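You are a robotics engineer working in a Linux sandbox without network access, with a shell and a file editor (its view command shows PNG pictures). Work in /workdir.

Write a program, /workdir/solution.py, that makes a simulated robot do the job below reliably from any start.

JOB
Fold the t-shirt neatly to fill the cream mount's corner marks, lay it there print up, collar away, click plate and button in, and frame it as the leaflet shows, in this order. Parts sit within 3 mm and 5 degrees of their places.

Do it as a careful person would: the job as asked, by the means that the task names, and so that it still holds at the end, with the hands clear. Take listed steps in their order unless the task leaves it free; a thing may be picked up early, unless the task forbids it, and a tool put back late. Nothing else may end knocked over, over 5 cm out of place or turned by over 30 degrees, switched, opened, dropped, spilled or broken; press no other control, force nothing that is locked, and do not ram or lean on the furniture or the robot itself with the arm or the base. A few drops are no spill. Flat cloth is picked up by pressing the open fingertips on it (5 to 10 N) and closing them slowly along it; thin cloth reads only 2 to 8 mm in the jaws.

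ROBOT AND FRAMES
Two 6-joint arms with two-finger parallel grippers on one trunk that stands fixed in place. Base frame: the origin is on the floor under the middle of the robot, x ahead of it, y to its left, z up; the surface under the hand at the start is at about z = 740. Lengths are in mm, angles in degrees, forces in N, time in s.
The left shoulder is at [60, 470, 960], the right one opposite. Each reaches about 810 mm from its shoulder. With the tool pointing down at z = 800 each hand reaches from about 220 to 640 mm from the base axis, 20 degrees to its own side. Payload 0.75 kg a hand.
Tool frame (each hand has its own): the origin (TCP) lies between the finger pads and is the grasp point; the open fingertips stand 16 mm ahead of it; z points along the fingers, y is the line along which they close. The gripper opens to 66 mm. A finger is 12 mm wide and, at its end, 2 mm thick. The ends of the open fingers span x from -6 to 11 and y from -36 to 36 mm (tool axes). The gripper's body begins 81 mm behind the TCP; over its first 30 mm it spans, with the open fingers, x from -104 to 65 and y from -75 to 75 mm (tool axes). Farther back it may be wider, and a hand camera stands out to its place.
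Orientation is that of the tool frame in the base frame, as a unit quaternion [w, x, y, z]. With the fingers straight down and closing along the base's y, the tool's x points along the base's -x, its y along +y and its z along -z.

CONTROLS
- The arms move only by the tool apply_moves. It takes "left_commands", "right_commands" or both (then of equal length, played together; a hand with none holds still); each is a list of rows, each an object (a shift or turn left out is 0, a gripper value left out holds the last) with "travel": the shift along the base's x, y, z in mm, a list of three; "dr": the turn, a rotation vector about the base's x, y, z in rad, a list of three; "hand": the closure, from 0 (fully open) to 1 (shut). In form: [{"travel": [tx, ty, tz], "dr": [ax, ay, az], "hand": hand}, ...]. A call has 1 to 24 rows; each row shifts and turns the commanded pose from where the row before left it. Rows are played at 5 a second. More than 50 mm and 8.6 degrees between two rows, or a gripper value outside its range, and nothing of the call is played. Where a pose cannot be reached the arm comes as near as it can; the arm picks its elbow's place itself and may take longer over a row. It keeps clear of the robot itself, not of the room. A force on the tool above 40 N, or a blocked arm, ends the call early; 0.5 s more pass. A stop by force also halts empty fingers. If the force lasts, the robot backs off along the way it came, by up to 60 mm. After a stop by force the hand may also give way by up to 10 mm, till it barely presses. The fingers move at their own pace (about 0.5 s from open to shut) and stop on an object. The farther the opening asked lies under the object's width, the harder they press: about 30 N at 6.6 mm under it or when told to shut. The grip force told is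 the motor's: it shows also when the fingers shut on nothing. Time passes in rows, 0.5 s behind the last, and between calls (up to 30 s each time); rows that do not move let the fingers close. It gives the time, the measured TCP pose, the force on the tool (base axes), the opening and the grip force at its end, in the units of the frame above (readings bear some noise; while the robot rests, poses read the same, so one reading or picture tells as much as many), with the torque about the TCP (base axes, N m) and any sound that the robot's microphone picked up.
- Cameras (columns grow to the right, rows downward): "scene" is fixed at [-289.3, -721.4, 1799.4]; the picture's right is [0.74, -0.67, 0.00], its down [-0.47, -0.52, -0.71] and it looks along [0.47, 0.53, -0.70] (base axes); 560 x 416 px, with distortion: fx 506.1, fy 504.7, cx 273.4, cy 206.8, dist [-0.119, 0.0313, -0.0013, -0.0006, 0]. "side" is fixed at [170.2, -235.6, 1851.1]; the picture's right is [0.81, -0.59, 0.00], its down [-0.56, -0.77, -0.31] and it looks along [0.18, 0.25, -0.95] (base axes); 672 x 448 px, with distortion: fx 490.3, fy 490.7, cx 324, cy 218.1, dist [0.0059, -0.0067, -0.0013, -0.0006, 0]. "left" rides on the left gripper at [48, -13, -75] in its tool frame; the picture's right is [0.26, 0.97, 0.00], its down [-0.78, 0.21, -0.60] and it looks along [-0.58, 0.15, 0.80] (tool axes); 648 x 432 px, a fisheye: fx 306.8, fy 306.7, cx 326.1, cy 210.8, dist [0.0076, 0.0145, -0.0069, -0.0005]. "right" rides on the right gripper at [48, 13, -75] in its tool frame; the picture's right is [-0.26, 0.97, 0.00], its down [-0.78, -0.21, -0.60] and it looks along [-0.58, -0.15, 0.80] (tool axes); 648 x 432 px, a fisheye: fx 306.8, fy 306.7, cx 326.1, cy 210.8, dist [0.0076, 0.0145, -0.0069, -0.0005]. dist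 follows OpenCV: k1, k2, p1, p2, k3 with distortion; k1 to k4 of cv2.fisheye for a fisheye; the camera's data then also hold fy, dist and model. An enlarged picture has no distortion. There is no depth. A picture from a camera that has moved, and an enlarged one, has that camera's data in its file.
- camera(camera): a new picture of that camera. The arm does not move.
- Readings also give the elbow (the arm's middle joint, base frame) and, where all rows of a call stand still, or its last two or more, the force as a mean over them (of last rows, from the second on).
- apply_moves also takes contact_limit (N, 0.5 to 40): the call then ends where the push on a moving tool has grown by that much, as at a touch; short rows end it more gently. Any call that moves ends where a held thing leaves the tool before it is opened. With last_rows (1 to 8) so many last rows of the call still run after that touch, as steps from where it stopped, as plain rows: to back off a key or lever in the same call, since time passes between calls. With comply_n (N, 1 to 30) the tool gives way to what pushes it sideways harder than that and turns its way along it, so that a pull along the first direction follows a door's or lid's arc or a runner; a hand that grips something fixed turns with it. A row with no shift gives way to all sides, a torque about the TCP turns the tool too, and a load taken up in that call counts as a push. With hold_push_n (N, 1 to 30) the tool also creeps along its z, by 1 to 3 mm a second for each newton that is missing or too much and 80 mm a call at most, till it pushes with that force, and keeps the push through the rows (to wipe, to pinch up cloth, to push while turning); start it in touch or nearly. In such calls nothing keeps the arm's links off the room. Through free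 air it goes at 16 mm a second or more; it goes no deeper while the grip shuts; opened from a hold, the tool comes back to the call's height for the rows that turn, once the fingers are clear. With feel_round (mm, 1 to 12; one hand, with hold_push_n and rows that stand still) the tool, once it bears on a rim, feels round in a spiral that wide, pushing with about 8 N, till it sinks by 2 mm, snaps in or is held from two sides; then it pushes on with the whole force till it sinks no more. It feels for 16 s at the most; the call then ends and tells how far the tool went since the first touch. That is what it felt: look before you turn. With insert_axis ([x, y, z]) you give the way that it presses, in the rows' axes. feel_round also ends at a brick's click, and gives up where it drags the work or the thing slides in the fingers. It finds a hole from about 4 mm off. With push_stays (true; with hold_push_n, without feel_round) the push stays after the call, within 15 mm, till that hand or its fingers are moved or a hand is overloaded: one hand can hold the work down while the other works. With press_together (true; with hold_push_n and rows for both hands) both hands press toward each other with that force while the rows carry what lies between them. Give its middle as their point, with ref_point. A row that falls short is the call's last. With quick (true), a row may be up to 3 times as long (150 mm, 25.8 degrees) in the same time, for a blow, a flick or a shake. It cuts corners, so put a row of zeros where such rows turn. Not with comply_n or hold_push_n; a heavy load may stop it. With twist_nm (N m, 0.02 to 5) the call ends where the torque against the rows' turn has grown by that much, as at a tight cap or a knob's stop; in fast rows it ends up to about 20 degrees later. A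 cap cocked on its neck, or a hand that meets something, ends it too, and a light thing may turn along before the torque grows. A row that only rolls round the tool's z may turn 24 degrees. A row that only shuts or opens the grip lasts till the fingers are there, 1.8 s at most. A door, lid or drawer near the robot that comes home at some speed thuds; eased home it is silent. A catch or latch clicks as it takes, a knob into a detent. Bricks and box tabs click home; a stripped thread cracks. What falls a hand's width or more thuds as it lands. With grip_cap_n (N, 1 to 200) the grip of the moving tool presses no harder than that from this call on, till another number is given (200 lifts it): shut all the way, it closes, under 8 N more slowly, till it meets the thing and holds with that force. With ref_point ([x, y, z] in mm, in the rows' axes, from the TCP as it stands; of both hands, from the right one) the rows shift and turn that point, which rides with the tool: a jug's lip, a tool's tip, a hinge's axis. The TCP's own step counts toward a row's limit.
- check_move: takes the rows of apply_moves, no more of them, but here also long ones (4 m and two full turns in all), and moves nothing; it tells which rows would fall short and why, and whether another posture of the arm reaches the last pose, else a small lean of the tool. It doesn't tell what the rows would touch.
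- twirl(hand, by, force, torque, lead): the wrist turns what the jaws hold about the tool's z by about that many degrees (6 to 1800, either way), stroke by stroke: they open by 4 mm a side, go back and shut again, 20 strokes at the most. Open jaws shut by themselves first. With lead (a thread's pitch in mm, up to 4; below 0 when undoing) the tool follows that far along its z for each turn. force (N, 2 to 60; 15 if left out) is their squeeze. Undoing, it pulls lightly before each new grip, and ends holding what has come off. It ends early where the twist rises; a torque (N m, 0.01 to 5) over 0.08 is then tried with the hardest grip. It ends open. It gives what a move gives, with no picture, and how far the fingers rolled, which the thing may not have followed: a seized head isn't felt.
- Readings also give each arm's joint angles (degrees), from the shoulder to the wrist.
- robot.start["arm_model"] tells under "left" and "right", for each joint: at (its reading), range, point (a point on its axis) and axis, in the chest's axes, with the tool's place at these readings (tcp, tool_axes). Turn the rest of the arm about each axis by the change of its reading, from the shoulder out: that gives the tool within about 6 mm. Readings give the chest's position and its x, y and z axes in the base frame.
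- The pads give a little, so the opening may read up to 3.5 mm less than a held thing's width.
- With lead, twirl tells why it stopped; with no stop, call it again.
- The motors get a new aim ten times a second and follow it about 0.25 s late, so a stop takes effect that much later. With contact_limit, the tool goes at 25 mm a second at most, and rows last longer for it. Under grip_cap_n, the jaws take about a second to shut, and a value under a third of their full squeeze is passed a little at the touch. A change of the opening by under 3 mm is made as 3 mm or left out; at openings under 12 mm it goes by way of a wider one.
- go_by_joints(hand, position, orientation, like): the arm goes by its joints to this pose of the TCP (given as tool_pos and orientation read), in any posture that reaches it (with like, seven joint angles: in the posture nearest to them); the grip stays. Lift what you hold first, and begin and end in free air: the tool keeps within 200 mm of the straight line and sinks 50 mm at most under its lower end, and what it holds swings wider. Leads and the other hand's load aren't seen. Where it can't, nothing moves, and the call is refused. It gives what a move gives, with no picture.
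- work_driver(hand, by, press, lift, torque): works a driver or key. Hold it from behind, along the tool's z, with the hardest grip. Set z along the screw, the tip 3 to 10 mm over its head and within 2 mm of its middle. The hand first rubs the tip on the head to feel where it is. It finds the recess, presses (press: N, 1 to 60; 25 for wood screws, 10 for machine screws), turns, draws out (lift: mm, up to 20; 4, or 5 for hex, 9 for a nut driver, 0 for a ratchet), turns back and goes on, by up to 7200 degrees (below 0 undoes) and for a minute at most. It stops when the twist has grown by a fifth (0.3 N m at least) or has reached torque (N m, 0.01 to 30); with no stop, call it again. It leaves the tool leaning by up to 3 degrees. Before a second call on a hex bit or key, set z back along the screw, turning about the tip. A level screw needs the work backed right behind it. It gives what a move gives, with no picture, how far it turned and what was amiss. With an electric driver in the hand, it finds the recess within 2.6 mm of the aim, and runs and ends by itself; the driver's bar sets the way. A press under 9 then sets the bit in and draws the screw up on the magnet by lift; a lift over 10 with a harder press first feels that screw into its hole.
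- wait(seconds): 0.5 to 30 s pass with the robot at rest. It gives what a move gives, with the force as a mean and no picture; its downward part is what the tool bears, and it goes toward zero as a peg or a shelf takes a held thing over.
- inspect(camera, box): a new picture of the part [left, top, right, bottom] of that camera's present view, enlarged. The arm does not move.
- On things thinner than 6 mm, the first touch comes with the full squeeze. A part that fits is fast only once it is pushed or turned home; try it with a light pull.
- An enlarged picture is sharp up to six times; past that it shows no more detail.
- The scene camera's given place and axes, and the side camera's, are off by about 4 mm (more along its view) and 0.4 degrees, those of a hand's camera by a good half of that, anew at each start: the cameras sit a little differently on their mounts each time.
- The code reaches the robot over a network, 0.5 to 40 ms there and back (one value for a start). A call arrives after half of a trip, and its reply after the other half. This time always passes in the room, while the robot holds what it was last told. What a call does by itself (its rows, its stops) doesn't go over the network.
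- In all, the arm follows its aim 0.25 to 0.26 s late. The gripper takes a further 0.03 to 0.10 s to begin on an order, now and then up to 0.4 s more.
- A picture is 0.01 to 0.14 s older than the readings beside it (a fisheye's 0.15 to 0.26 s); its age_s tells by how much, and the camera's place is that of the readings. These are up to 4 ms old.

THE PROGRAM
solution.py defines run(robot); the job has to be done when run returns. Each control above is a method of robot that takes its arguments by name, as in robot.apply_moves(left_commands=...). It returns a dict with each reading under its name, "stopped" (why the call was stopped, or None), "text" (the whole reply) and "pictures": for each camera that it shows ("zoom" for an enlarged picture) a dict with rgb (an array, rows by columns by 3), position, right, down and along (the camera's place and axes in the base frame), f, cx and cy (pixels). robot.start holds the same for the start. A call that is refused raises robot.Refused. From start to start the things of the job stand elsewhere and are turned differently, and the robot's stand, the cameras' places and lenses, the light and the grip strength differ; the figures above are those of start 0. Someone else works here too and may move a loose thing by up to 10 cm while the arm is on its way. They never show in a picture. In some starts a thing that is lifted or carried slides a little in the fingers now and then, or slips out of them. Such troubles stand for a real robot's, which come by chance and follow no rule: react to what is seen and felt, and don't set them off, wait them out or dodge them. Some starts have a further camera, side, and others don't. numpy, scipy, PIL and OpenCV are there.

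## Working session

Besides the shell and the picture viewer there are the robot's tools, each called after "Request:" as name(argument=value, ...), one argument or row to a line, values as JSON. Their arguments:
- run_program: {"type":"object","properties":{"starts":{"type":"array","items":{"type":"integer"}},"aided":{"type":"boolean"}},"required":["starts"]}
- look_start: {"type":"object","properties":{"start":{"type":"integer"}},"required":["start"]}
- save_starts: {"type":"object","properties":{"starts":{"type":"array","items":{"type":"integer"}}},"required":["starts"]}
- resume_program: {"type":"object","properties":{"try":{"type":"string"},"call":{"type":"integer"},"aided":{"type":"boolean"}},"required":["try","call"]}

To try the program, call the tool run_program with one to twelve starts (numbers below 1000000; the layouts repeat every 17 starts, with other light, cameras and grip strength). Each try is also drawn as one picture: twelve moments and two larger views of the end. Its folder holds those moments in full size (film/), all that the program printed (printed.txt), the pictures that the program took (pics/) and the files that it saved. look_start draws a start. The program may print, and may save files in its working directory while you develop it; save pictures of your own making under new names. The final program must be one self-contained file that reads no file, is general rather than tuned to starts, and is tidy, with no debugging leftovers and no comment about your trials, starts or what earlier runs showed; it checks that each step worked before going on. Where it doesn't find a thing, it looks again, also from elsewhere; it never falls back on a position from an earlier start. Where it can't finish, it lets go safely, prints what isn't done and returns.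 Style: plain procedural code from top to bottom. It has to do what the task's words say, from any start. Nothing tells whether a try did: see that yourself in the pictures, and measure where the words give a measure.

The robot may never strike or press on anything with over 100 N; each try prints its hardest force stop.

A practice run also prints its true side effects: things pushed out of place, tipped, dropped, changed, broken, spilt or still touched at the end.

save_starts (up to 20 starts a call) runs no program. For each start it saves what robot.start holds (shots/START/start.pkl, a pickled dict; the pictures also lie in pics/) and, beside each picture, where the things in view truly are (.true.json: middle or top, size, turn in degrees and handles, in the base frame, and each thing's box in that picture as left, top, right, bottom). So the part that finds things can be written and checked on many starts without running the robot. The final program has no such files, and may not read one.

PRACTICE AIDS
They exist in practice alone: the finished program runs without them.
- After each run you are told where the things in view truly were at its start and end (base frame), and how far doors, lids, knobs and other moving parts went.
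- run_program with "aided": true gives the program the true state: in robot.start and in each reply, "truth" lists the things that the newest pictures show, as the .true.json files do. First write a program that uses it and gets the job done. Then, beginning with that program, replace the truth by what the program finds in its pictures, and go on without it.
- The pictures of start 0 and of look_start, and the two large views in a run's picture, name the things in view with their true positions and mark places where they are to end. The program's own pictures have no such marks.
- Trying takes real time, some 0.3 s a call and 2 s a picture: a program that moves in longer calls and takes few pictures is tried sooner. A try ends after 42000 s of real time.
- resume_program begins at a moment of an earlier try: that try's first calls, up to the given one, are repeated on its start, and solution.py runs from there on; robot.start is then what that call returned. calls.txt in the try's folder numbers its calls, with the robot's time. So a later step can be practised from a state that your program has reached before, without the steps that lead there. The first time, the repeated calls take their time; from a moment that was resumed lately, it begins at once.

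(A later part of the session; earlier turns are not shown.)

View /workdir/runs/079_start595/film.png

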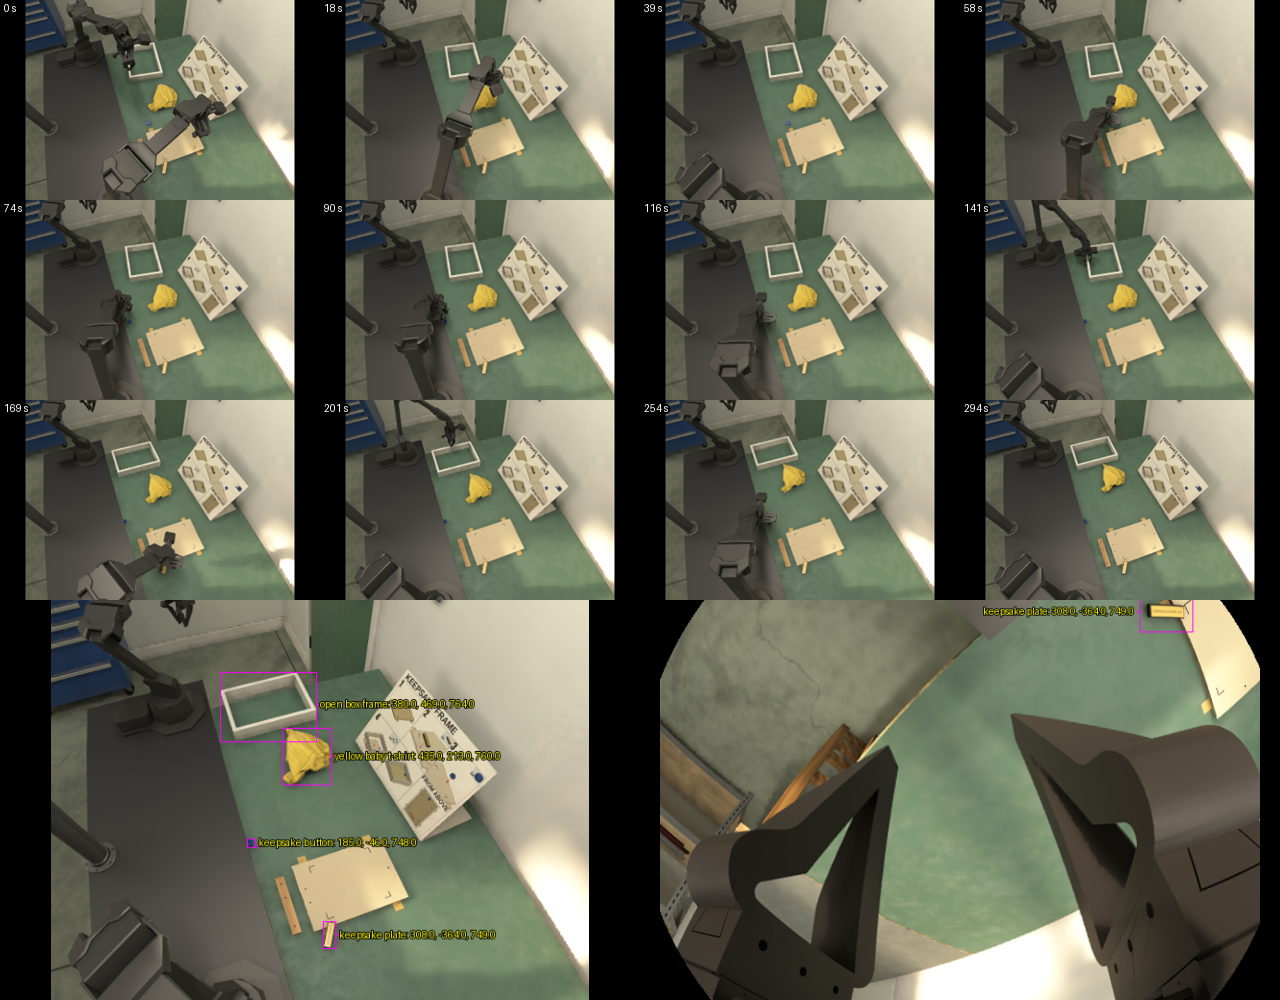

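```bash
cd /workdir; tools/g 79 '.' 595 | cut -c1-200 | head -90; ls runs/079_start595 runs/079_start595/pics | head -80
```

```text
== 079_start595
#1 {left: 18, right: 18}  t=4.2 | l [171, 640, 1040] e[1.1, 0.1, -0.4] F[-2, -5, -5] g66.0 | r [169, -639, 1039] e[-1.3, 0.7, -1.3] F[-2, 6, -6] g66.0
#2 camera {camera: side} 
#3 {right: 13}  t=7.5 | r [262, -260, 920] e[-0.5, -0.1, 0.0] F[-5, -7, -2] g66.0
#4 wait {seconds: 0.5}  t=8.5 | l [171, 641, 1040] e[1.4, 0.8, 0.4] F[-1, -5, -3] g66.0 | r [262, -260, 920] e[-0.3, 0.1, 0.1] F[-5, -7, -1] g66.0
#5 camera {camera: right} 
#6 {right: 11}  t=11.5 | r [394, -371, 930] e[1.6, -1.3, -0.1] F[-10, -2, -3] g66.0
#7 wait {seconds: 0.5}  t=12.5 | l [172, 641, 1041] e[1.6, 1.2, 0.9] F[-1, -4, -3] g66.0 | r [394, -371, 930] e[1.8, -1.3, 0.0] F[-8, -2, -3] g66.0
#8 camera {camera: right} 
#9 {right: 23}  t=17.9 | r [419, -59, 959] e[-1.4, 0.8, -0.8] F[-13, -17, -5] g66.0
#10 wait {seconds: 0.5}  t=19.0 | l [172, 642, 1041] e[2.0, 1.5, 1.3] F[1, -2, -1] g66.0 | r [419, -59, 959] e[-1.4, 0.9, -0.7] F[-13, -17, -6] g66.0
#11 camera {camera: right} 
#12 {right: 16}  t=22.9 | r [171, -641, 1040] e[1.0, -0.7, 0.4] F[-3, 5, -6] g66.0
#13 {left: 17}  t=27.0 | l [369, 37, 990] e[-1.1, -2.6, -0.1] F[0, 1, 0] g66.0
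#14 wait {seconds: 0.5}  t=28.0 | l [369, 37, 990] e[-0.8, -3.2, -0.1] F[1, -2, 2] g66.0 | r [171, -642, 1041] e[1.2, -1.8, 1.4] F[-1, 4, -4] g66.0
#15 camera {camera: left} 
#16 {left: 4}  t=29.6 | l [473, 54, 930] e[2.7, 4.0, -0.4] F[-15, 15, -4] g66.0
#17 wait {seconds: 0.5}  t=30.6 | l [473, 54, 930] e[2.8, 3.9, -0.3] F[-15, 14, -3] g66.0 | r [171, -642, 1042] e[1.3, -2.0, 1.7] F[-2, 4, -3] g66.0
#18 camera {camera: left} 
#19 {left: 5}  t=32.3 | l [326, -24, 921] e[-3.9, -3.6, 0.7] F[0, -1, 2] g66.0
#20 wait {seconds: 0.5}  t=33.3 | l [326, -23, 921] e[-3.9, -3.4, 0.5] F[0, 0, 2] g66.0 | r [172, -642, 1042] e[1.5, -2.0, 1.8] F[0, 4, -4] g66.0
#21 camera {camera: left} 
#22 {left: 19}  t=37.9 | l [171, 642, 1039] e[1.5, 1.8, -0.6] F[-2, -6, -6] g66.0
#23 inspect {camera: side, box: [92, 118, 318, 333]} 
#24 inspect {camera: scene, box: [217, 212, 415, 401]} 
#25 camera {camera: side} 
#26 inspect {camera: side, box: [273, 245, 536, 448]} 
#27 inspect {camera: side, box: [34, 65, 279, 293]} 
#28 {right: 14}  t=42.2 | r [310, -360, 816] e[0.3, 2.2, -2.3] F[-5, -3, 2] g46.0
#29 wait {seconds: 0.5}  t=43.2 | l [161, 644, 1038] e[-0.1, 0.5, 1.1] F[0, -3, -4] g66.0 | r [311, -360, 816] e[0.9, 2.6, -2.5] F[-5, -3, 2] g46.0
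#30 camera {camera: right} 
#31 inspect {camera: right, box: [203, 0, 428, 197]} 
words 0.3
part plate [-100.7 -116.5 7.7] 5 -121 
#32 {right: 13}  t=46.6 | r [169, -640, 1041] e[-0.8, 0.2, 0.9] F[-3, 5, -6] g46.0
#33 inspect {camera: side, box: [34, 65, 279, 293]} 
#34 inspect {camera: side, box: [146, 145, 399, 393]} 
#35 {right: 18}  t=50.9 | r [304, -109, 818] e[-0.8, -0.9, 0.2] F[-6, -8, 1] g46.0
#36 wait {seconds: 0.5}  t=52.0 | l [160, 645, 1039] e[-0.4, 1.3, 1.9] F[0, -2, -2] g66.0 | r [304, -109, 818] e[-0.7, -0.6, 0.2] F[-5, -8, 1] g46.0
#37 camera {camera: right} 
#38 inspect {camera: right, box: [206, 0, 428, 184]} 
costs 1.1 3.8
part button [-99.7 147.6 6.7] 0 0 
#39 {right: 1}  t=53.4 | r [307, -106, 795] e[0.5, -0.3, -0.2] F[-4, -10, 3] g37.0
#40 {right: 5}  t=55.0 | r [310, -101, 767] e[0.2, -0.1, 0.4] F[-2, -2, 3] g37.0
#41 {right: 4}  t=56.3 | r [312, -99, 746] e[-0.5, -1.0, -1.4] F[-6, -8, 4] g37.0
down [ 1.3 -0.4 1.2] 746.4 [6.1 9.1]
#42 {right: 5}  t=57.9 | r [313, -98, 747] e[0.9, 0.7, -0.9] F[6, 9, -6] g0.0
MISSED 0.0
#43 {right: 3}  t=59.0 | r [312, -99, 806] e[0.1, -1.0, -1.5] F[0, 0, -6] g45.1
#44 {right: 18}  t=63.3 | r [169, -639, 1042] e[-0.8, 0.6, 2.4] F[-2, 6, -6] g45.1
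#45 inspect {camera: side, box: [34, 65, 279, 293]} 
#46 inspect {camera: side, box: [146, 145, 399, 393]} 
#47 {right: 19}  t=67.8 | r [227, -77, 818] e[-0.1, 0.1, 0.1] F[-5, -9, 2] g45.1
#48 wait {seconds: 0.5}  t=68.8 | l [161, 645, 1039] e[0.0, 1.9, 2.5] F[0, -1, -1] g66.0 | r [227, -76, 818] e[0.2, 1.1, 0.0] F[-4, -9, 1] g45.1
#49 camera {camera: right} 
#50 inspect {camera: right, box: [219, 0, 443, 178]} 
costs 7.3 1.8
part button [-191.8 185.6 4.8] 32 160 
#51 {right: 15}  t=72.0 | r [206, -63, 813] e[5.3, -6.5, 3.7] F[-2, -11, 2] g45.1 ["right hand out of reach, approached as far as the arm can: row 12 (row 12: the arm wou
#52 {right: 4}  t=72.8 | r [206, -63, 813] e[5.4, -6.3, 3.7] F[-2, -11, 1] g45.1 ["right hand out of reach, approached as far as the arm can: row 1 (row 1: the arm would 
#53 {right: 4}  t=73.5 | r [206, -61, 813] e[5.9, -4.6, 3.7] F[0, -4, 2] g45.1 ["right hand out of reach, approached as far as the arm can: row 1 (row 1: the arm would me
#54 {right: 3}  t=74.2 | r [206, -61, 813] e[5.9, -4.5, 3.7] F[-1, -4, 2] g45.1 ["right hand out of reach, approached as far as the arm can: row 1 (row 1: the arm would m
#55 wait {seconds: 0.5}  t=75.3 | l [161, 645, 1039] e[0.0, 2.1, 2.6] F[-1, 0, -1] g66.0 | r [206, -61, 813] e[5.9, -4.4, 3.7] F[-2, -6, 2] g45.1
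#56 camera {camera: right} 
#57 inspect {camera: right, box: [214, 11, 430, 222]} 
costs 5.1 1.7
part button [-203.5 191.5 5.8] 32 150 
#58 {right: 6}  t=76.8 | r [199, -55, 816] e[8.6, -7.2, 5.8] F[-1, -6, 1] g45.1 ["right hand out of reach, approached as far as the arm can: row 4 (row 4: the arm would m
#59 {right: 3}  t=77.6 | r [199, -55, 816] e[8.6, -7.2, 5.8] F[-1, -6, 1] g45.1 ["right hand out of reach, approached as far as the arm can: row 1 (row 1: the arm would m
#60 {right: 2}  t=78.3 | r [199, -55, 816] e[8.6, -7.1, 5.9] F[0, -6, 1] g45.1 ["right hand out of reach, approached as far as the arm can: row 1 (row 1: the arm would me
#61 wait {seconds: 0.5}  t=79.4 | l [161, 645, 1039] e[0.0, 2.1, 2.7] F[-1, 0, 0] g66.0 | r [199, -55, 816] e[8.5, -7.1, 5.9] F[0, -5, 1] g45.1
#62 camera {camera: right} 
#63 inspect {camera: right, box: [218, 16, 431, 226]} 
costs 2.7 1.5
part button [-211. 194.9 5.6] 32 150 
#64 {right: 4}  t=80.3 | r [199, -55, 816] e[16.2, -10.3, 6.2] F[0, 0, 1] g45.1 ["right hand out of reach, approached as far as the arm can: row 1 (row 1: the arm would m
#65 {right: 2}  t=81.1 | r [199, -55, 816] e[16.1, -10.2, 6.2] F[1, 0, 2] g45.1 ["right hand out of reach, approached as far as the arm can: row 1 (row 1: the arm would m
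#66 {right: 1}  t=81.8 | r [199, -55, 816] e[16.1, -10.2, 6.2] F[2, 1, 1] g45.1 ["right hand out of reach, approached as far as the arm can: row 1 (row 1: the arm would m
#67 wait {seconds: 0.5}  t=82.8 | l [161, 645, 1039] e[0.0, 2.1, 2.7] F[-1, 1, -1] g66.0 | r [199, -55, 816] e[16.1, -10.2, 6.2] F[1, 1, 1] g45.1
#68 camera {camera: right} 
#69 inspect {camera: right, box: [222, 30, 433, 238]} 
costs 4.1 1.1
part button [-217.3 197.9 5.5] 32 150 
#70 {right: 1}  t=83.8 | r [199, -56, 816] e[33.0, -18.9, 27.5] F[0, -10, 1] g37.0 ["right hand out of reach, approached as far as the arm can: row 1 (row 1: the arm woul
#71 {right: 6}  t=84.5 | r [199, -55, 816] e[26.7, -15.1, 55.6] F[-1, -7, 1] g37.0 ["right hand out of reach, approached as far as the arm can: row 1 (row 1: the arm woul
#72 {right: 5}  t=85.3 | r [198, -55, 816] e[26.6, -15.0, 55.6] F[0, -8, 2] g37.0 ["right hand out of reach, approached as far as the arm can: row 1 (row 1: the arm would
#73 {right: 4}  t=86.0 | r [198, -55, 816] e[26.6, -14.8, 55.7] F[-1, -7, 1] g37.0 ["right hand out of reach, approached as far as the arm can: row 1 (row 1: the arm woul
#74 {right: 3}  t=86.8 | r [198, -55, 816] e[26.6, -14.7, 55.7] F[-1, -8, 2] g37.0 ["right hand out of reach, approached as far as the arm can: row 1 (row 1: the arm woul
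#75 {right: 2}  t=87.5 | r [199, -55, 816] e[26.7, -14.7, 55.9] F[-1, -7, 1] g37.0 ["right hand out of reach, approached as far as the arm can: row 1 (row 1: the arm woul
runs/079_start595:
calls.txt
film
film.png
log.txt
pics
printed.txt
shots
solution.py
state
v_026_findframe.png
v_031_sightpart.png
v_038_sightpart.png
v_050_sightpart.png
v_057_sightpart.png
v_063_sightpart.png
v_069_sightpart.png
v_117_findheap.png
v_119_findheap.png
v_121_findframe.png
v_123_takeframe.png
v_125_takeframe.png
v_131_findframe.png
v_139_findframe.png
v_144_sightpart.png
v_163_findheap.png
v_165_findheap.png
v_167_findframe.png
v_169_takeframe.png
v_171_takeframe.png
v_177_findframe.png
v_185_findframe.png
v_190_sightpart.png
v_209_findheap.png
v_211_findheap.png
v_213_findframe.png
v_218_sightpart.png
v_237_findheap.png
v_239_findheap.png

runs/079_start595/pics:
000_left.json
000_left.png
000_right.json
000_right.png
000_scene.json
000_scene.png
000_side.json
000_side.png
002_side.json
002_side.png
006_right.json
006_right.png
010_right.json
010_right.png
014_right.json
014_right.png
020_left.json
020_left.png
023_left.json
023_left.png
027_left.json
027_left.png
029_zoom.json
029_zoom.png
030_zoom.json
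030_zoom.png
031_side.json
031_side.png
032_zoom.json
032_zoom.png
034_zoom.json
034_zoom.png
037_right.json
037_right.png
038_zoom.json
038_zoom.png
041_zoom.json
041_zoom.png
042_zoom.json
```

```bash
cd /workdir; cat dev/p_3things.py
```

```text
# ---------------------------------------------------------------- finding things

FRAME, FRAME_WALL, FRAME_HEIGHT = vec(150.5, 110.5), 13.6, 48.0
FRAME_TOP = TABLE + FRAME_HEIGHT
LABEL, BUTTON_RADIUS, PART_HEIGHT, PEG = vec(30, 8), 12.0, 10.0, 7.0
PART_TOP = TABLE + PEG + PART_HEIGHT
BUTTON_STANCES = ((0, 12.0), (32, 10.2), (93, 12.2), (180, 5.0))
LYING, HELD = vec(8, 8, 0.1, 0.001, 0.001, 0.05), vec(8, 8, 8, 0.05, 0.05, 0.05)


def spot_frame(c):
    """Rough pose of the frame as it lies on the table, or None."""
    def bands(q):
        off = abs(off_box(FRAME)(q) + FRAME_WALL / 2)
        return (1, off < 6), (-1, abs(off - 14) < 5)

    top, foot = (chart(c, on_mount(-20, 300, z), (260, 620), 4.0) for z in (FRAME_TOP - 3, TABLE + 3))
    match = best_match(top, white(top.rgb) & white(foot.rgb), bands, 200, 3)
    return SimpleNamespace(top=level(match.middle, FRAME_TOP), R=match.R) if match.score > 0.3 else None


def sight_frame(guess, pictures):
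    """The frame's pose, refined on its outline against the table, or None. With one picture only, it is taken to lie level."""
    views = []
    for c in pictures:
        m = chart(c, guess.top - 24 * UP, FRAME + 80, 0.7, about_up(angle_of(guess.R[:, 0])))
        lit = cv2.erode((m.rgb.max(-1) > 45).astype(np.uint8), disc(7))
        table = closed(opened(green(m.rgb), 3), 3)
        edge = table ^ np.roll(table, 1, 0) | table ^ np.roll(table, 1, 1)
        eye, line = c['position'], m.points[edge & (lit > 0)][::4]
        beside_mount = [off_box(MOUNT)(eye + (line - eye) * (z - eye[2]) / (line[:, 2:] - eye[2]) - S.mount) > 2.5 for z in (TABLE, BOARD)]
        views.append((eye, line[np.all(beside_mount, 0)]))
    fit = fit_solid(views, off_box(FRAME), FRAME_HEIGHT, guess.top, guess.R, HELD if len(views) > 1 else LYING, 0.5)
    rim = fit.top + along(mirrored(vec([-1, 1], [1, 1])) * (FRAME - FRAME_WALL / 2), 6) @ fit.R.T
    whiteness = max(white(sample(c['rgb'], project(c, rim)[:, None], 0)).mean() for c in pictures)
    return fit if (fit.misses < 1.2).sum() > 110 * len(views) and whiteness > 0.55 else None


def frame_near(guess):
    """The frame's pose if it lies about as guessed, or None. Over the mount it may lie askew."""
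    if abs(guess.top - S.mount)[1] < MOUNT[1] + abs(guess.R[1, :2]) @ FRAME:
        return sight_frame(guess, two_views(guess.top, 215))
    return next(filter(None, (sight_frame(guess, [view(name, guess.top, 215)]) for name in fixed_cameras())), None)


def locate_frame(near=None):
    """The frame's pose as the fixed cameras show it, or None."""
    found = near and frame_near(near)
    for name in [] if found else fixed_cameras():
        guess = spot_frame(picture(name))
        found = guess and frame_near(guess)
        if found:
            break
    return found


def find_frame(near=None):
    """The frame's pose. If the fixed cameras do not show it, the left hand's looks too."""
    found = locate_frame(near)
    for y in (420, 620):
        if not found:
            c = look_over('left', on_mount(-170, y), -20)
            guess = spot_frame(c)
            found = guess and sight_frame(guess, [c]) or locate_frame()
    if not found:
        raise Stuck('the frame was not found')
    return found


def spot_button(c, centre, half, step=1.0):
    """Outline of the blue button, or None."""
    m = chart(c, centre, half, step)
    lines = [line for line in outlines(m, opened(closed(blue(m.rgb), 3 / step), 8 / step))
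             if max(200, 1.1 * np.linalg.norm(line - line.mean(0), axis=1).max() ** 2) < area(line) < 1000]
    return min(lines, key=lambda line: norm(line.mean(0) - centre), default=None)


def spot_label(c, centre, half, step=1.0):
    """Outline of the plate's bright label within its dark rim, or None."""
    m = chart(c, centre, half, step)
    red = m.rgb[..., 0]
    brightest, coloured = cv2.dilate(red, disc(max(3 / step, 7))), ~green(m.rgb) & (red > 55)
    for share in (0.6, 0.75, 0.85, 0.45):
        for line in outlines(m, coloured & (red > share * brightest)):
            if 450 < area(line) < 1150:
                box = box_round(line)
                width, length = sorted((box.length, box.width))
                if abs(length - 2 * LABEL[0]) < 6 and 9 < width < 19 and area(line) > 0.8 * length * width:
                    return line
    return None


def spot_flank(c, centre, half, step=1.0):
    """Corners of the dark band that the plate shows when it lies on its side or back, with label or pegs by it; or None."""
    def bands(q):
        s, d = abs(q[..., 0]), abs(q[..., 1])
        return (1, (s < 31) & (d < 4.5)), (-1, (abs(s - 42) < 4) & (d < 5)), (-0.7, (s < 31) & (abs(d - 22) < 4))

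    m = chart(c, centre, half, max(step, 0.8))
    match = best_match(m, dark(m.rgb), bands, 48, 4)
    coloured = sum(hues(chart(c, match.middle, (28, 16), 0.4, match.R).rgb)) > 0.35
    return match.middle + mirrored(vec([-32, 5], [32, 5])) @ match.R[:, :2].T if match.score > 0.8 and coloured.mean() > 0.008 else None


def peg_side(c, middle, yaw):
    """The way that the brown pegs point from a plate that lies on its side."""
    def brown(side):
        spots = [chart(c, middle + about_up(yaw) @ vec(s, 10 * side, -8), 5, 0.3, about_up(yaw)) for s in (-20, 20, -7, 7)]
        return np.dot([hues(m.rgb)[0].mean() for m in spots], (1, 1, -1, -1))

    say('pegs', brown(1), brown(-1))
    return max((1, -1), key=brown) * heading(yaw + 90)


def sight_pegs_up(c, middle, yaw):
    """Pose of a plate that lies on its back, where its pegs show against its dark underside; or None."""
    m = chart(c, middle - 5 * UP, (40, 24), 0.3, about_up(yaw))
    pegs = [line.mean(0) for line in outlines(m, opened((hues(m.rgb)[0] > 0.22) | ~dark(m.rgb) & ~green(m.rgb), 7)) if 6 < area(line) < 60]
    pegs = [peg for peg in pegs if dark(chart(c, peg, 6, 0.3, about_up(yaw)).rgb).mean() > 0.6]
    if len(pegs) != 2 or abs(norm(pegs[0] - pegs[1]) - 40) > 5:
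        return None
    return SimpleNamespace(top=np.mean(pegs, 0) - 15 * UP, R=attitude(angle_of(pegs[0] - pegs[1])))


def long_way(line):
    box = box_round(line)
    return box.middle, box.yaw + 90 * (box.width > box.length)


def sight_plate(c, line):
    """Pose of the plate's top from its label's outline, its first axis the way that the words run."""
    middle, yaw = long_way(line)
    fit = min((fit_solid([(c['position'], line[::3])], off_box(LABEL), 0, middle, about_up(yaw) @ turn([roll, 0, 0]),
                         vec(5, 5, 5, 0.4, 0.1, 0.2), 0.2) for roll in (-0.5, 0, 0.5)),
              key=lambda each: np.minimum(each.misses, 0.5).mean())
    s, t = np.arange(-21, 21.1, 0.25), np.arange(-1.5, 1.6, 0.25)
    shade = sample(c['rgb'][..., 0].astype(np.float32),
                   project(c, fit.top + s[:, None, None] * fit.R[:, 0] + t[:, None] * fit.R[:, 1]), 0).mean(1)
    first_gap, last_gap = (shade[abs(s - at) < 0.9].mean() / shade[abs(abs(s - at) - 2.8) < 1.3].mean() for at in (-17, 17))
    if last_gap > first_gap:
        fit.R = fit.R @ about_up(180)
    say('words', round(abs(first_gap - last_gap), 2))
    return fit


def tangent_planes(c, line, ways):
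    """Outward normals of the planes through the camera that touch an outline from some directions."""
    rays = line - c['position']
    ahead = unit(rays.mean(0))
    ways = ways - np.outer(np.dot(ways, ahead), ahead)
    normals = ways - np.outer((rays / (rays @ ahead)[:, None] @ ways.T).max(0), ahead)
    return normals / np.linalg.norm(normals, axis=1, keepdims=True)


def fit_button(c, normals, middle, R, spreads):
    """The button with these axes, its disc shifted from middle so as to touch the planes best.

    Its cost tells how badly it fits, and whether the brown peg shows where it should.
    """
    slope = normals @ R[:, 2]
    extent = (BUTTON_RADIUS - 1) * np.sqrt(1 - np.minimum(slope ** 2, 1)) + (PART_HEIGHT / 2 - 1) * abs(slope) + 1
    off = wanted = normals @ (c['position'] - middle) - extent
    for tolerance in (30, 2, 1, 0.5, 0.25, 0.25, 0.25):
        weighted = normals.T * 12 / len(off) / (tolerance ** 2 + off ** 2) * max(tolerance / 0.25, 1) ** 2
        shift = np.linalg.solve(weighted @ normals + np.diag(spreads ** -2.0), weighted @ wanted)
        off = wanted - normals @ shift
    cost = 6 * np.log1p((off / 0.25) ** 2).mean() + norm(shift / spreads) ** 2 / 2
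    peg = middle + shift - 9.5 * R[:, 2]
    if unit(c['position'] - peg) @ R[:, 2] < 0.25:
        cost += 2 if np.median(hues(chart(c, peg, 1.2, 0.3, square_to(c['position'], peg)).rgb)[0]) < 0.13 else -2
    return SimpleNamespace(top=middle + shift + PART_HEIGHT / 2 * R[:, 2], R=R, cost=cost)


def ground_under(p):
    """Height of what a part rests on at a place, and how well that is known."""
    off = abs(p - S.mount)[:2]
    if S.shirt_laid and (off < MARKS + 3).all():
        return BOARD + 12, 8
    return (BOARD if (off < MOUNT).all() else TABLE), (4 if abs(max(off - MOUNT)) < 12 else 1.5)


def sight_button(c, line):
    """Pose of a button that stands on its peg, has tipped, stands on its rim or lies upside down."""
    normals = tangent_planes(c, line, [heading(angle) for angle in range(0, 360, 6)])
    ray, (ground, spread) = line.mean(0) - c['position'], ground_under(line.mean(0))
    fits = [fit_button(c, normals, c['position'] + ray * (ground + height - c['position'][2]) / ray[2],
                       about_up(yaw) @ turn([0, np.radians(tilt), 0]), vec(20, 20, spread))
            for tilt, height in BUTTON_STANCES for yaw in range(0, 360 if tilt % 180 else 1, 10)]
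    best = min(fits[1:], key=lambda each: each.cost)
    say('costs', round(fits[0].cost, 2), round(best.cost, 2))
    return best if best.cost < 0.7 * fits[0].cost - 0.2 else fits[0]


def middle_of(part):
    return part.top - PART_HEIGHT / 2 * part.R[:, 2]


def tilt_of(thing):
    return float(np.degrees(np.arccos(np.clip(thing.R[2, 2], -1, 1))))


def find_hole(c, place):
    """The peg hole near where it is expected, or None."""
    m = chart(c, place, 11, 0.2)
    red = m.rgb[..., 0]
    dots = [line.mean(0) for line in outlines(m, red < 0.55 * np.percentile(red, 70))
            if 9 < area(line) < 30 and np.ptp(line, axis=0).max() < 7]
    return min(dots, key=lambda dot: norm(dot - place), default=None)
```

```bash
cd /workdir; tools/g 79 '.' 595 | cut -c1-150 | sed -n '91,175p' | grep -v "out of reach"; grep -m3 -o "out of reach.*" runs/079_start595/log.txt | cut -c1-400
```

```text
down [ 42.6 -1.5 -65.6] 816.0 [12.5 -7.2]
MISSED 0.0
#98 {right: 24}  t=110.3 | r [183, -608, 1025] e[13.3, 32.3, -14.8] F[0, 1, -6] g45.3
#99 {right: 2}  t=111.2 | r [163, -639, 1040] e[-7.4, 1.3, -0.2] F[-2, 4, -6] g45.3
#100 inspect {camera: side, box: [34, 65, 279, 293]} 
#101 inspect {camera: side, box: [146, 145, 399, 393]} 
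#104 wait {seconds: 0.5}  t=117.5 | l [161, 646, 1039] e[0.0, 2.2, 2.7] F[0, 0, -1] g66.0 | r [182, -92, 834] e[-0.2, -37.6, 16.1] F[-2, -11, 6] g45.3
#105 camera {camera: right} 
#106 {right: 19}  t=122.0 | r [170, -637, 1037] e[-0.4, 2.8, -3.3] F[-2, 4, -6] g45.3
#107 inspect {camera: side, box: [34, 65, 279, 293]} 
#108 inspect {camera: side, box: [146, 145, 399, 393]} 
#111 wait {seconds: 0.5}  t=128.3 | l [161, 646, 1039] e[0.0, 2.2, 2.7] F[0, -1, 0] g66.0 | r [182, -92, 834] e[-0.4, -38.1, 16.1] F[-3, -10, 5] g45.3
#112 camera {camera: right} 
#113 {right: 19}  t=132.7 | r [169, -640, 1037] e[-0.6, -0.3, -3.2] F[-2, 5, -5] g45.3
#114 inspect {camera: side, box: [34, 65, 279, 293]} 
#115 inspect {camera: side, box: [146, 145, 399, 393]} 
#116 {right: 2}  t=133.8 | r [170, -641, 1041] e[0.4, -0.5, 0.6] F[-4, 3, -6] g45.3
#117 inspect {camera: side, box: [120, 119, 488, 448]} 
#118 {left: 2, right: 2}  t=134.9 | l [168, 640, 1039] e[-1.6, -0.2, -1.2] F[-1, -5, -6] g66.0 | r [170, -639, 1039] e[-0.2, 1.1, -0.5] F[2, -6, 5] g4
#119 inspect {camera: side, box: [185, 205, 382, 401]} 
heap [340. 12.1 745. ] 48.0 [-4.1 -5.5 -5. ] [170.6 1.8 -5. ] [1.7 3.4]
#120 camera {camera: side} 
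#121 inspect {camera: side, box: [273, 245, 536, 448]} 
#122 {left: 11}  t=138.3 | l [314, 376, 803] e[0.9, 1.0, 2.2] F[2, 0, 4] g44.0
#123 inspect {camera: side, box: [273, 246, 536, 448]} 
#124 {left: 8}  t=141.2 | l [313, 375, 763] e[-0.4, -0.1, -2.7] F[1, 1, 4] g13.6
#125 inspect {camera: side, box: [273, 246, 536, 448]} 
frame left [415.2 360.6 788. ] 81.9 0.0
#126 {left: 17}  t=145.3 | l [376, 506, 783] e[-3.7, 1.5, -2.4] F[-4, -2, -2] g13.6
#127 {left: 3}  t=146.4 | l [376, 507, 763] e[0.6, 0.4, 1.4] F[1, 0, 6] g13.6
#128 {left: 7}  t=148.4 | l [375, 507, 810] e[-1.1, 0.9, -1.5] F[-1, -2, -4] g25.5
#129 {left: 9}  t=150.8 | l [171, 639, 1039] e[0.8, -1.2, -0.7] F[0, -1, -5] g25.5
#130 camera {camera: side} 
#131 inspect {camera: side, box: [300, 243, 562, 448]} 
#132 {left: 17}  t=155.2 | l [455, 120, 756] e[-1.8, -0.3, 0.6] F[3, -1, 3] g25.5
#133 {left: 10}  t=157.7 | l [456, 120, 741] e[-1.0, -0.6, -0.2] F[-5, 3, 14] g3.5
pinch [(left, ([456.8, 120.3, 741. ]), ([-1. , -0.6, -0.2]), 14, 3.5)]
#134 {left: 2}  t=158.7 | l [459, 112, 754] e[1.4, 2.2, -3.3] F[-1, 2, -6] g3.3
#135 {left: 4}  t=160.0 | l [439, 224, 752] e[0.1, 2.0, -1.6] F[10, -6, -4] g3.3
#136 {left: 4}  t=161.6 | l [438, 221, 783] e[-1.4, -0.3, -0.7] F[-1, 0, -5] g30.1
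#137 {left: 17}  t=165.5 | l [169, 640, 1041] e[-1.1, -0.5, 1.1] F[-2, -5, -6] g30.1
#138 camera {camera: side} 
#139 inspect {camera: side, box: [300, 243, 562, 448]} 
#140 inspect {camera: side, box: [34, 65, 279, 293]} 
#141 {right: 14}  t=169.4 | r [309, -363, 818] e[-1.0, -0.2, -1.0] F[-6, -3, 2] g45.3
#142 wait {seconds: 0.5}  t=170.5 | l [170, 641, 1043] e[-0.4, 1.0, 2.6] F[-1, -4, -4] g30.1 | r [309, -362, 818] e[-0.8, -0.0, -0.9] F[-6, -3, 2] g45
#143 camera {camera: right} 
#144 inspect {camera: right, box: [206, 0, 428, 199]} 
words 0.3
part plate [-101.1 -116.4 7.6] 5 -121 
#145 {right: 13}  t=173.9 | r [171, -639, 1041] e[0.7, 0.9, 1.1] F[-3, 4, -5] g45.3
#146 inspect {camera: side, box: [34, 65, 279, 293]} 
#147 inspect {camera: side, box: [146, 145, 399, 393]} 
#150 wait {seconds: 0.5}  t=180.3 | l [169, 642, 1043] e[-0.7, 1.6, 3.4] F[0, -3, -3] g30.1 | r [182, -91, 834] e[-0.2, -36.9, 16.3] F[0, -6, 6] g45.3
#151 camera {camera: right} 
#152 {right: 19}  t=184.8 | r [168, -639, 1037] e[-2.0, 0.6, -3.2] F[-3, 4, -5] g45.3
#153 inspect {camera: side, box: [34, 65, 279, 293]} 
out of reach, approached as far as the arm can: row 12 (row 12: the arm would meet the robot's body; short by 7.0 mm and 7.0 degrees)"]
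out of reach, approached as far as the arm can: row 1 (row 1: the arm would meet the robot's body; short by 6.0 mm and 7.0 degrees)"]
out of reach, approached as far as the arm can: row 1 (row 1: the arm would meet the robot's body; short by 3.0 mm and 6.0 degrees)"]
```

```bash
cd /workdir; cat dev/base.py
```

```text
"""Folds the t-shirt onto the mount, clicks plate and button in and sets the frame round it."""
import re
from types import SimpleNamespace

import cv2
import numpy as np
from scipy.optimize import least_squares
from scipy.spatial import cKDTree
from scipy.spatial.transform import Rotation

HANDS = ('left', 'right')
SIDE = {'left': 1, 'right': -1}
UP = np.array([0.0, 0.0, 1.0])
TABLE = 740.0
BOARD = TABLE + 9
TIP = 16.0
UPPER_ARM, FOREARM, WRIST, ELBOW_SET = 305.9, 300.0, 199.8, 11.3
STIFFNESS = 1000 * np.array([230, 230, 200, 80, 80, 80])

robot = None
S = SimpleNamespace()


class Stuck(Exception):
    """A step of the job could not be done."""


# ---------------------------------------------------------------- geometry

def vec(*a):
    return np.array(a, float)


def norm(v):
    return float(np.linalg.norm(v))


def unit(v):
    return np.asarray(v, float) / max(norm(v), 1e-9)


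def turn(rotation_vector):
    return Rotation.from_rotvec(rotation_vector).as_matrix()


def rotvec(R):
    return Rotation.from_matrix(R).as_rotvec()


def about_up(angle):
    return turn(UP * np.radians(angle))


def heading(angle):
    return about_up(angle)[:, 0]


def angle_of(v):
    return float(np.degrees(np.arctan2(v[1], v[0])))


def nearest(angle, to, period=180):
    return to + (angle - to + period / 2) % period - period / 2


def level(p, z=TABLE):
    return vec(p[0], p[1], z)


def mirrored(half):
    return np.vstack([half, (half * (1, -1))[::-1]])


def attitude(yaw=0.0, lean=(0.0, 0.0)):
    """Fingers down, turned by yaw from closing along y, tips leaning toward lean (degrees, in x and y)."""
    return turn(np.radians([lean[1], -lean[0], 0.0])) @ about_up(yaw) @ np.diag([-1.0, 1.0, -1.0])


# ---------------------------------------------------------------- the arms

def shoulder(hand):
    return vec(60, 470 * SIDE[hand], 960)


def bearing(hand, p):
    return angle_of(np.asarray(p, float) - shoulder(hand))


def posture(hand, p, R):
    """Elbow and wrist for a tool pose, and the arm's margin to being stretched out or straight in the wrist."""
    wrist = p - WRIST * R[:, 2]
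    w = wrist - shoulder(hand)
    d, outward = norm(w), unit(level(w, 0))
    spread = np.arccos(np.clip((UPPER_ARM ** 2 + d * d - FOREARM ** 2) / (2 * UPPER_ARM * d), -1, 1))
    tilt = np.arctan2(norm(w[:2]), w[2]) - spread
    elbow = shoulder(hand) + UPPER_ARM * (np.sin(tilt) * outward + np.cos(tilt) * UP)
    forearm_lean, tool_lean = (np.degrees(np.arctan2(v @ outward, -v[2])) for v in (wrist - elbow, R[:, 2]))
    return elbow, wrist, min(UPPER_ARM + FOREARM - 4 - d, 4 * (67 + ELBOW_SET - np.degrees(tilt)), forearm_lean - tool_lean)


def arm_effects(hand, p, R, point):
    """Shift of a point on the tool and turn of the tool, for a radian of each joint and a mm of the arm's foot."""
    elbow, wrist, _ = posture(hand, p, R)
    across, forearm = heading(bearing(hand, wrist) + 90), unit(wrist - elbow)
    axes = [(shoulder(hand), UP), (shoulder(hand), across), (elbow, across), (wrist, forearm),
            (wrist, unit(np.cross(forearm, R[:, 2]))), (wrist, R[:, 2])]
    return np.c_[np.transpose([np.r_[np.cross(axis, point - origin), axis] for origin, axis in axes]), np.eye(6, 3)]


def offset_pose(hand, p, R, sign):
    """From a pose as read to the true one (sign 1) or back (sign -1)."""
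    x = sign * arm_effects(hand, p, R, p) @ S.arm_error[hand]
    return p + x[:3], turn(x[3:]) @ R


def read_pose(hand):
    w, x, y, z = S.now[hand + '_orientation']
    return vec(*S.now[hand + '_tool_pos']), Rotation.from_quat([x, y, z, w]).as_matrix()


def pose(hand):
    """True place of the fingertips' middle, and attitude."""
    p, R = offset_pose(hand, *read_pose(hand), 1)
    return p + TIP * R[:, 2], R


def tip_of(hand):
    return pose(hand)[0]


def aim_of(hand):
    return S.aim[hand][0]


def gap(hand):
    return S.now[hand + '_finger_gap']


def note(reply):
    S.now.update({k: v for k, v in reply.items() if k != 'pictures'})
    S.clicks += bool(re.search(r'heard.*(snap|click)', reply['text']))
    return reply


def command_for(hand, p, R, push):
    """The pose to command so that the arm comes to read p, R while its fingertips push down with a force.

    It leads by the joints' sag, by their friction and by how far they yield to that force.
    """
    J = arm_effects(hand, p, R, p)[:, :6]
    before, Q = S.reading[hand]
    weights = np.repeat([1, 200], 3)
    turned = np.linalg.lstsq(J * weights[:, None], np.r_[p - before, rotvec(R @ Q.T)] * weights, rcond=0.02)[0]
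    S.sense[hand], S.reading[hand] = np.clip(S.sense[hand] + np.degrees(turned) / 0.12, -1, 1), (p, R)
    elbow, wrist, _ = posture(hand, p, R)
    reach, forearm = norm((wrist - shoulder(hand))[:2]), norm((wrist - elbow)[:2])
    sag, play = vec(0, -0.0024 * reach, -0.002 * forearm, 0, 0, 0), vec(0.28, 0.0013 * reach, 0.0019 * forearm, 0.06, 0.12, 0.28)
    yielded = -push * arm_effects(hand, p, R, p + TIP * R[:, 2])[2, :6] / STIFFNESS
    lead = J @ (np.radians(sag + play * S.sense[hand]) + yielded)
    return p + lead[:3], turn(lead[3:]) @ R


def take_stand(hand, keep_aim=False):
    """Reckons the next rows from where the hand has got to."""
    if not keep_aim:
        S.aim[hand], S.push[hand] = pose(hand), 0.0
    S.reading[hand] = read_pose(hand)
    S.sent[hand] = command_for(hand, *read_pose(hand), S.push[hand])


def begin(given):
    global robot
    robot = given
    S.now, S.reading, S.sent, S.aim, S.opening, S.push = {}, {}, {}, {}, {}, {}
    S.sense = {h: np.zeros(6) for h in HANDS}
    S.arm_error = {h: np.zeros(9) for h in HANDS}
    S.lens_error = {name: np.zeros(6) for name in robot.start['pictures']}
    S.cameras = {name: {**c, 'rgb': None, 'size': c['rgb'].shape[1::-1]} for name, c in robot.start['pictures'].items()}
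    S.tint = {name: tint_of(c) for name, c in robot.start['pictures'].items()}
    S.clicks, S.shirt_laid, S.seen = 0, False, {}
    note(robot.start)
    for h in HANDS:
        take_stand(h)
        S.opening[h] = min(gap(h), 66.0)


def spare_reach(hand, tip, R):
    return posture(hand, tip - TIP * R[:, 2], R)[2]


def within_reach(hand, tip, R):
    """The attitude, leant outward or inward as little as the arm needs to get to this point."""
    axis, leant = heading(bearing(hand, tip) - 90), []
    for angle in sorted(range(-35, 55), key=abs):
        leant.append(turn(np.radians(angle) * axis) @ R)
        if spare_reach(hand, tip, leant[-1]) > 8:
            return leant[-1]
    return max(leant, key=lambda each: spare_reach(hand, tip, each))


def way(tip=None, R=None, opening=None, push=0.0, speed=240.0, rows=1):
    """A waypoint of the fingertips; place, attitude and opening stay as they are if left out."""
    return SimpleNamespace(state=(tip, R, opening, push), speed=speed, rows=rows)


def wrist_turn(hand, start, end):
    """The turn about the vertical between two poses, the way round that the wrist's range allows."""
    first, last = (nearest(angle_of(-R[:, 0]), bearing(hand, tip), 360) for tip, R, *_ in (start, end))
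    return last - first


def round_foot(hand, tip):
    """The point, pushed out of the circle that the arm's own foot takes up."""
    outward = level(tip - shoulder(hand), 0)
    return tip + max(190 - norm(outward), 0) * unit(outward)


def plan(legs):
    """Poses, openings and pushes, row by row, for legs that each give a waypoint by hand. The hands keep in step."""
    hands = [h for h in HANDS if any(h in leg for leg in legs)]
    at = {h: (*S.aim[h], S.opening[h], S.push[h]) for h in hands}
    steps = []
    for leg in legs:
        to = {**at, **{h: tuple(old if new is None else new for old, new in zip(at[h], w.state)) for h, w in leg.items()}}
        spin = {h: wrist_turn(h, at[h], to[h]) for h in hands}
        lean = {h: rotvec(about_up(-spin[h]) @ to[h][1] @ at[h][1].T) for h in hands}
        n = int(np.ceil(max(max(w.rows, norm(to[h][0] - at[h][0]) * 5 / w.speed - 1e-6, np.hypot(spin[h], np.degrees(norm(lean[h]))) / 8)
                            for h, w in leg.items())))
        for s in np.arange(1, n + 1) / n:
            step = {}
            for h in hands:
                tip, opening, push = (at[h][i] + s * (to[h][i] - at[h][i]) for i in (0, 2, 3))
                tip = round_foot(h, tip)
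                step[h] = (tip, within_reach(h, tip, about_up(s * spin[h]) @ turn(s * lean[h]) @ at[h][1]), opening, push)
            steps.append(step)
        at = to
    return steps


def rows_for(step):
    """Command rows by hand that lead to one planned step, each within a row's limits."""
    moves = {}
    for h, (tip, R, opening, push) in step.items():
        p, Q = command_for(h, *offset_pose(h, tip - TIP * R[:, 2], R, -1), push)
        moves[h] = (p - S.sent[h][0], rotvec(Q @ S.sent[h][1].T), 1 - float(np.clip(opening, 0, 66)) / 66)
        S.sent[h], S.aim[h], S.opening[h], S.push[h] = (p, Q), (tip, R), opening, push
    n = 1 + int(max(max(norm(shift) / 49.9, np.degrees(norm(spin)) / 8.55) for shift, spin, _ in moves.values()))
    return n * [{h: {'travel': (shift / n).tolist(), 'dr': (spin / n).tolist(), 'hand': closure}
                 for h, (shift, spin, closure) in moves.items()}]


def move(legs, **options):
    """Plays the legs, going on past any step that falls short. False if the robot was stopped."""
    steps = plan(legs)
    hands = list(steps[0])
    while steps:
        rows = [(index, row) for index, step in enumerate(steps) for row in rows_for(step)]
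        for played in (rows[first:first + 24] for first in range(0, len(rows), 24)):
            reply = note(robot.apply_moves(**{h + '_commands': [row[h] for _, row in played] for h in hands}, **options))
            short = re.search(r'out of reach.*?row (\d+)', reply['text'])
            if short or reply['stopped']:
                break
        for h in hands:
            take_stand(h, keep_aim=not reply['stopped'])
        if reply['stopped']:
            return False
        steps = steps[played[int(short[1]) - 1 if short else -1][0] + 1:]
    return True


def go(hand, *ways, **options):
    return move([{hand: w} for w in ways], **options)


def go_both(*pairs, **options):
    return move([dict(zip(HANDS, pair)) for pair in pairs], **options)


def settle(*hands, within=1.5, degrees=1.0, rounds=3):
    """Goes on toward their aims till the hands rest there."""
    for _ in range(rounds):
        off = [h for h in hands if norm((aim_of(h) - tip_of(h)) * (1, 1, 0.6)) > within
               or np.degrees(norm(rotvec(S.aim[h][1] @ pose(h)[1].T))) > degrees]
        if not off or not move([{h: way() for h in off}]):
            break


def home_in(hand, tip, R, within=0.6):
    """Comes down to a pose, each time by the same way, so that the joints' friction errs alike and can be allowed for."""
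    aside = 5 * heading(bearing(hand, tip) + 135)
    for _ in range(3):
        go(hand, way(tip + aside + 8 * UP, R), way(), way(tip + 8 * UP), way(tip, speed=20))
        if norm((tip_of(hand) - tip)[:2]) < within:
            break
    S.aim[hand] = level(tip_of(hand), tip[2]), pose(hand)[1]
```

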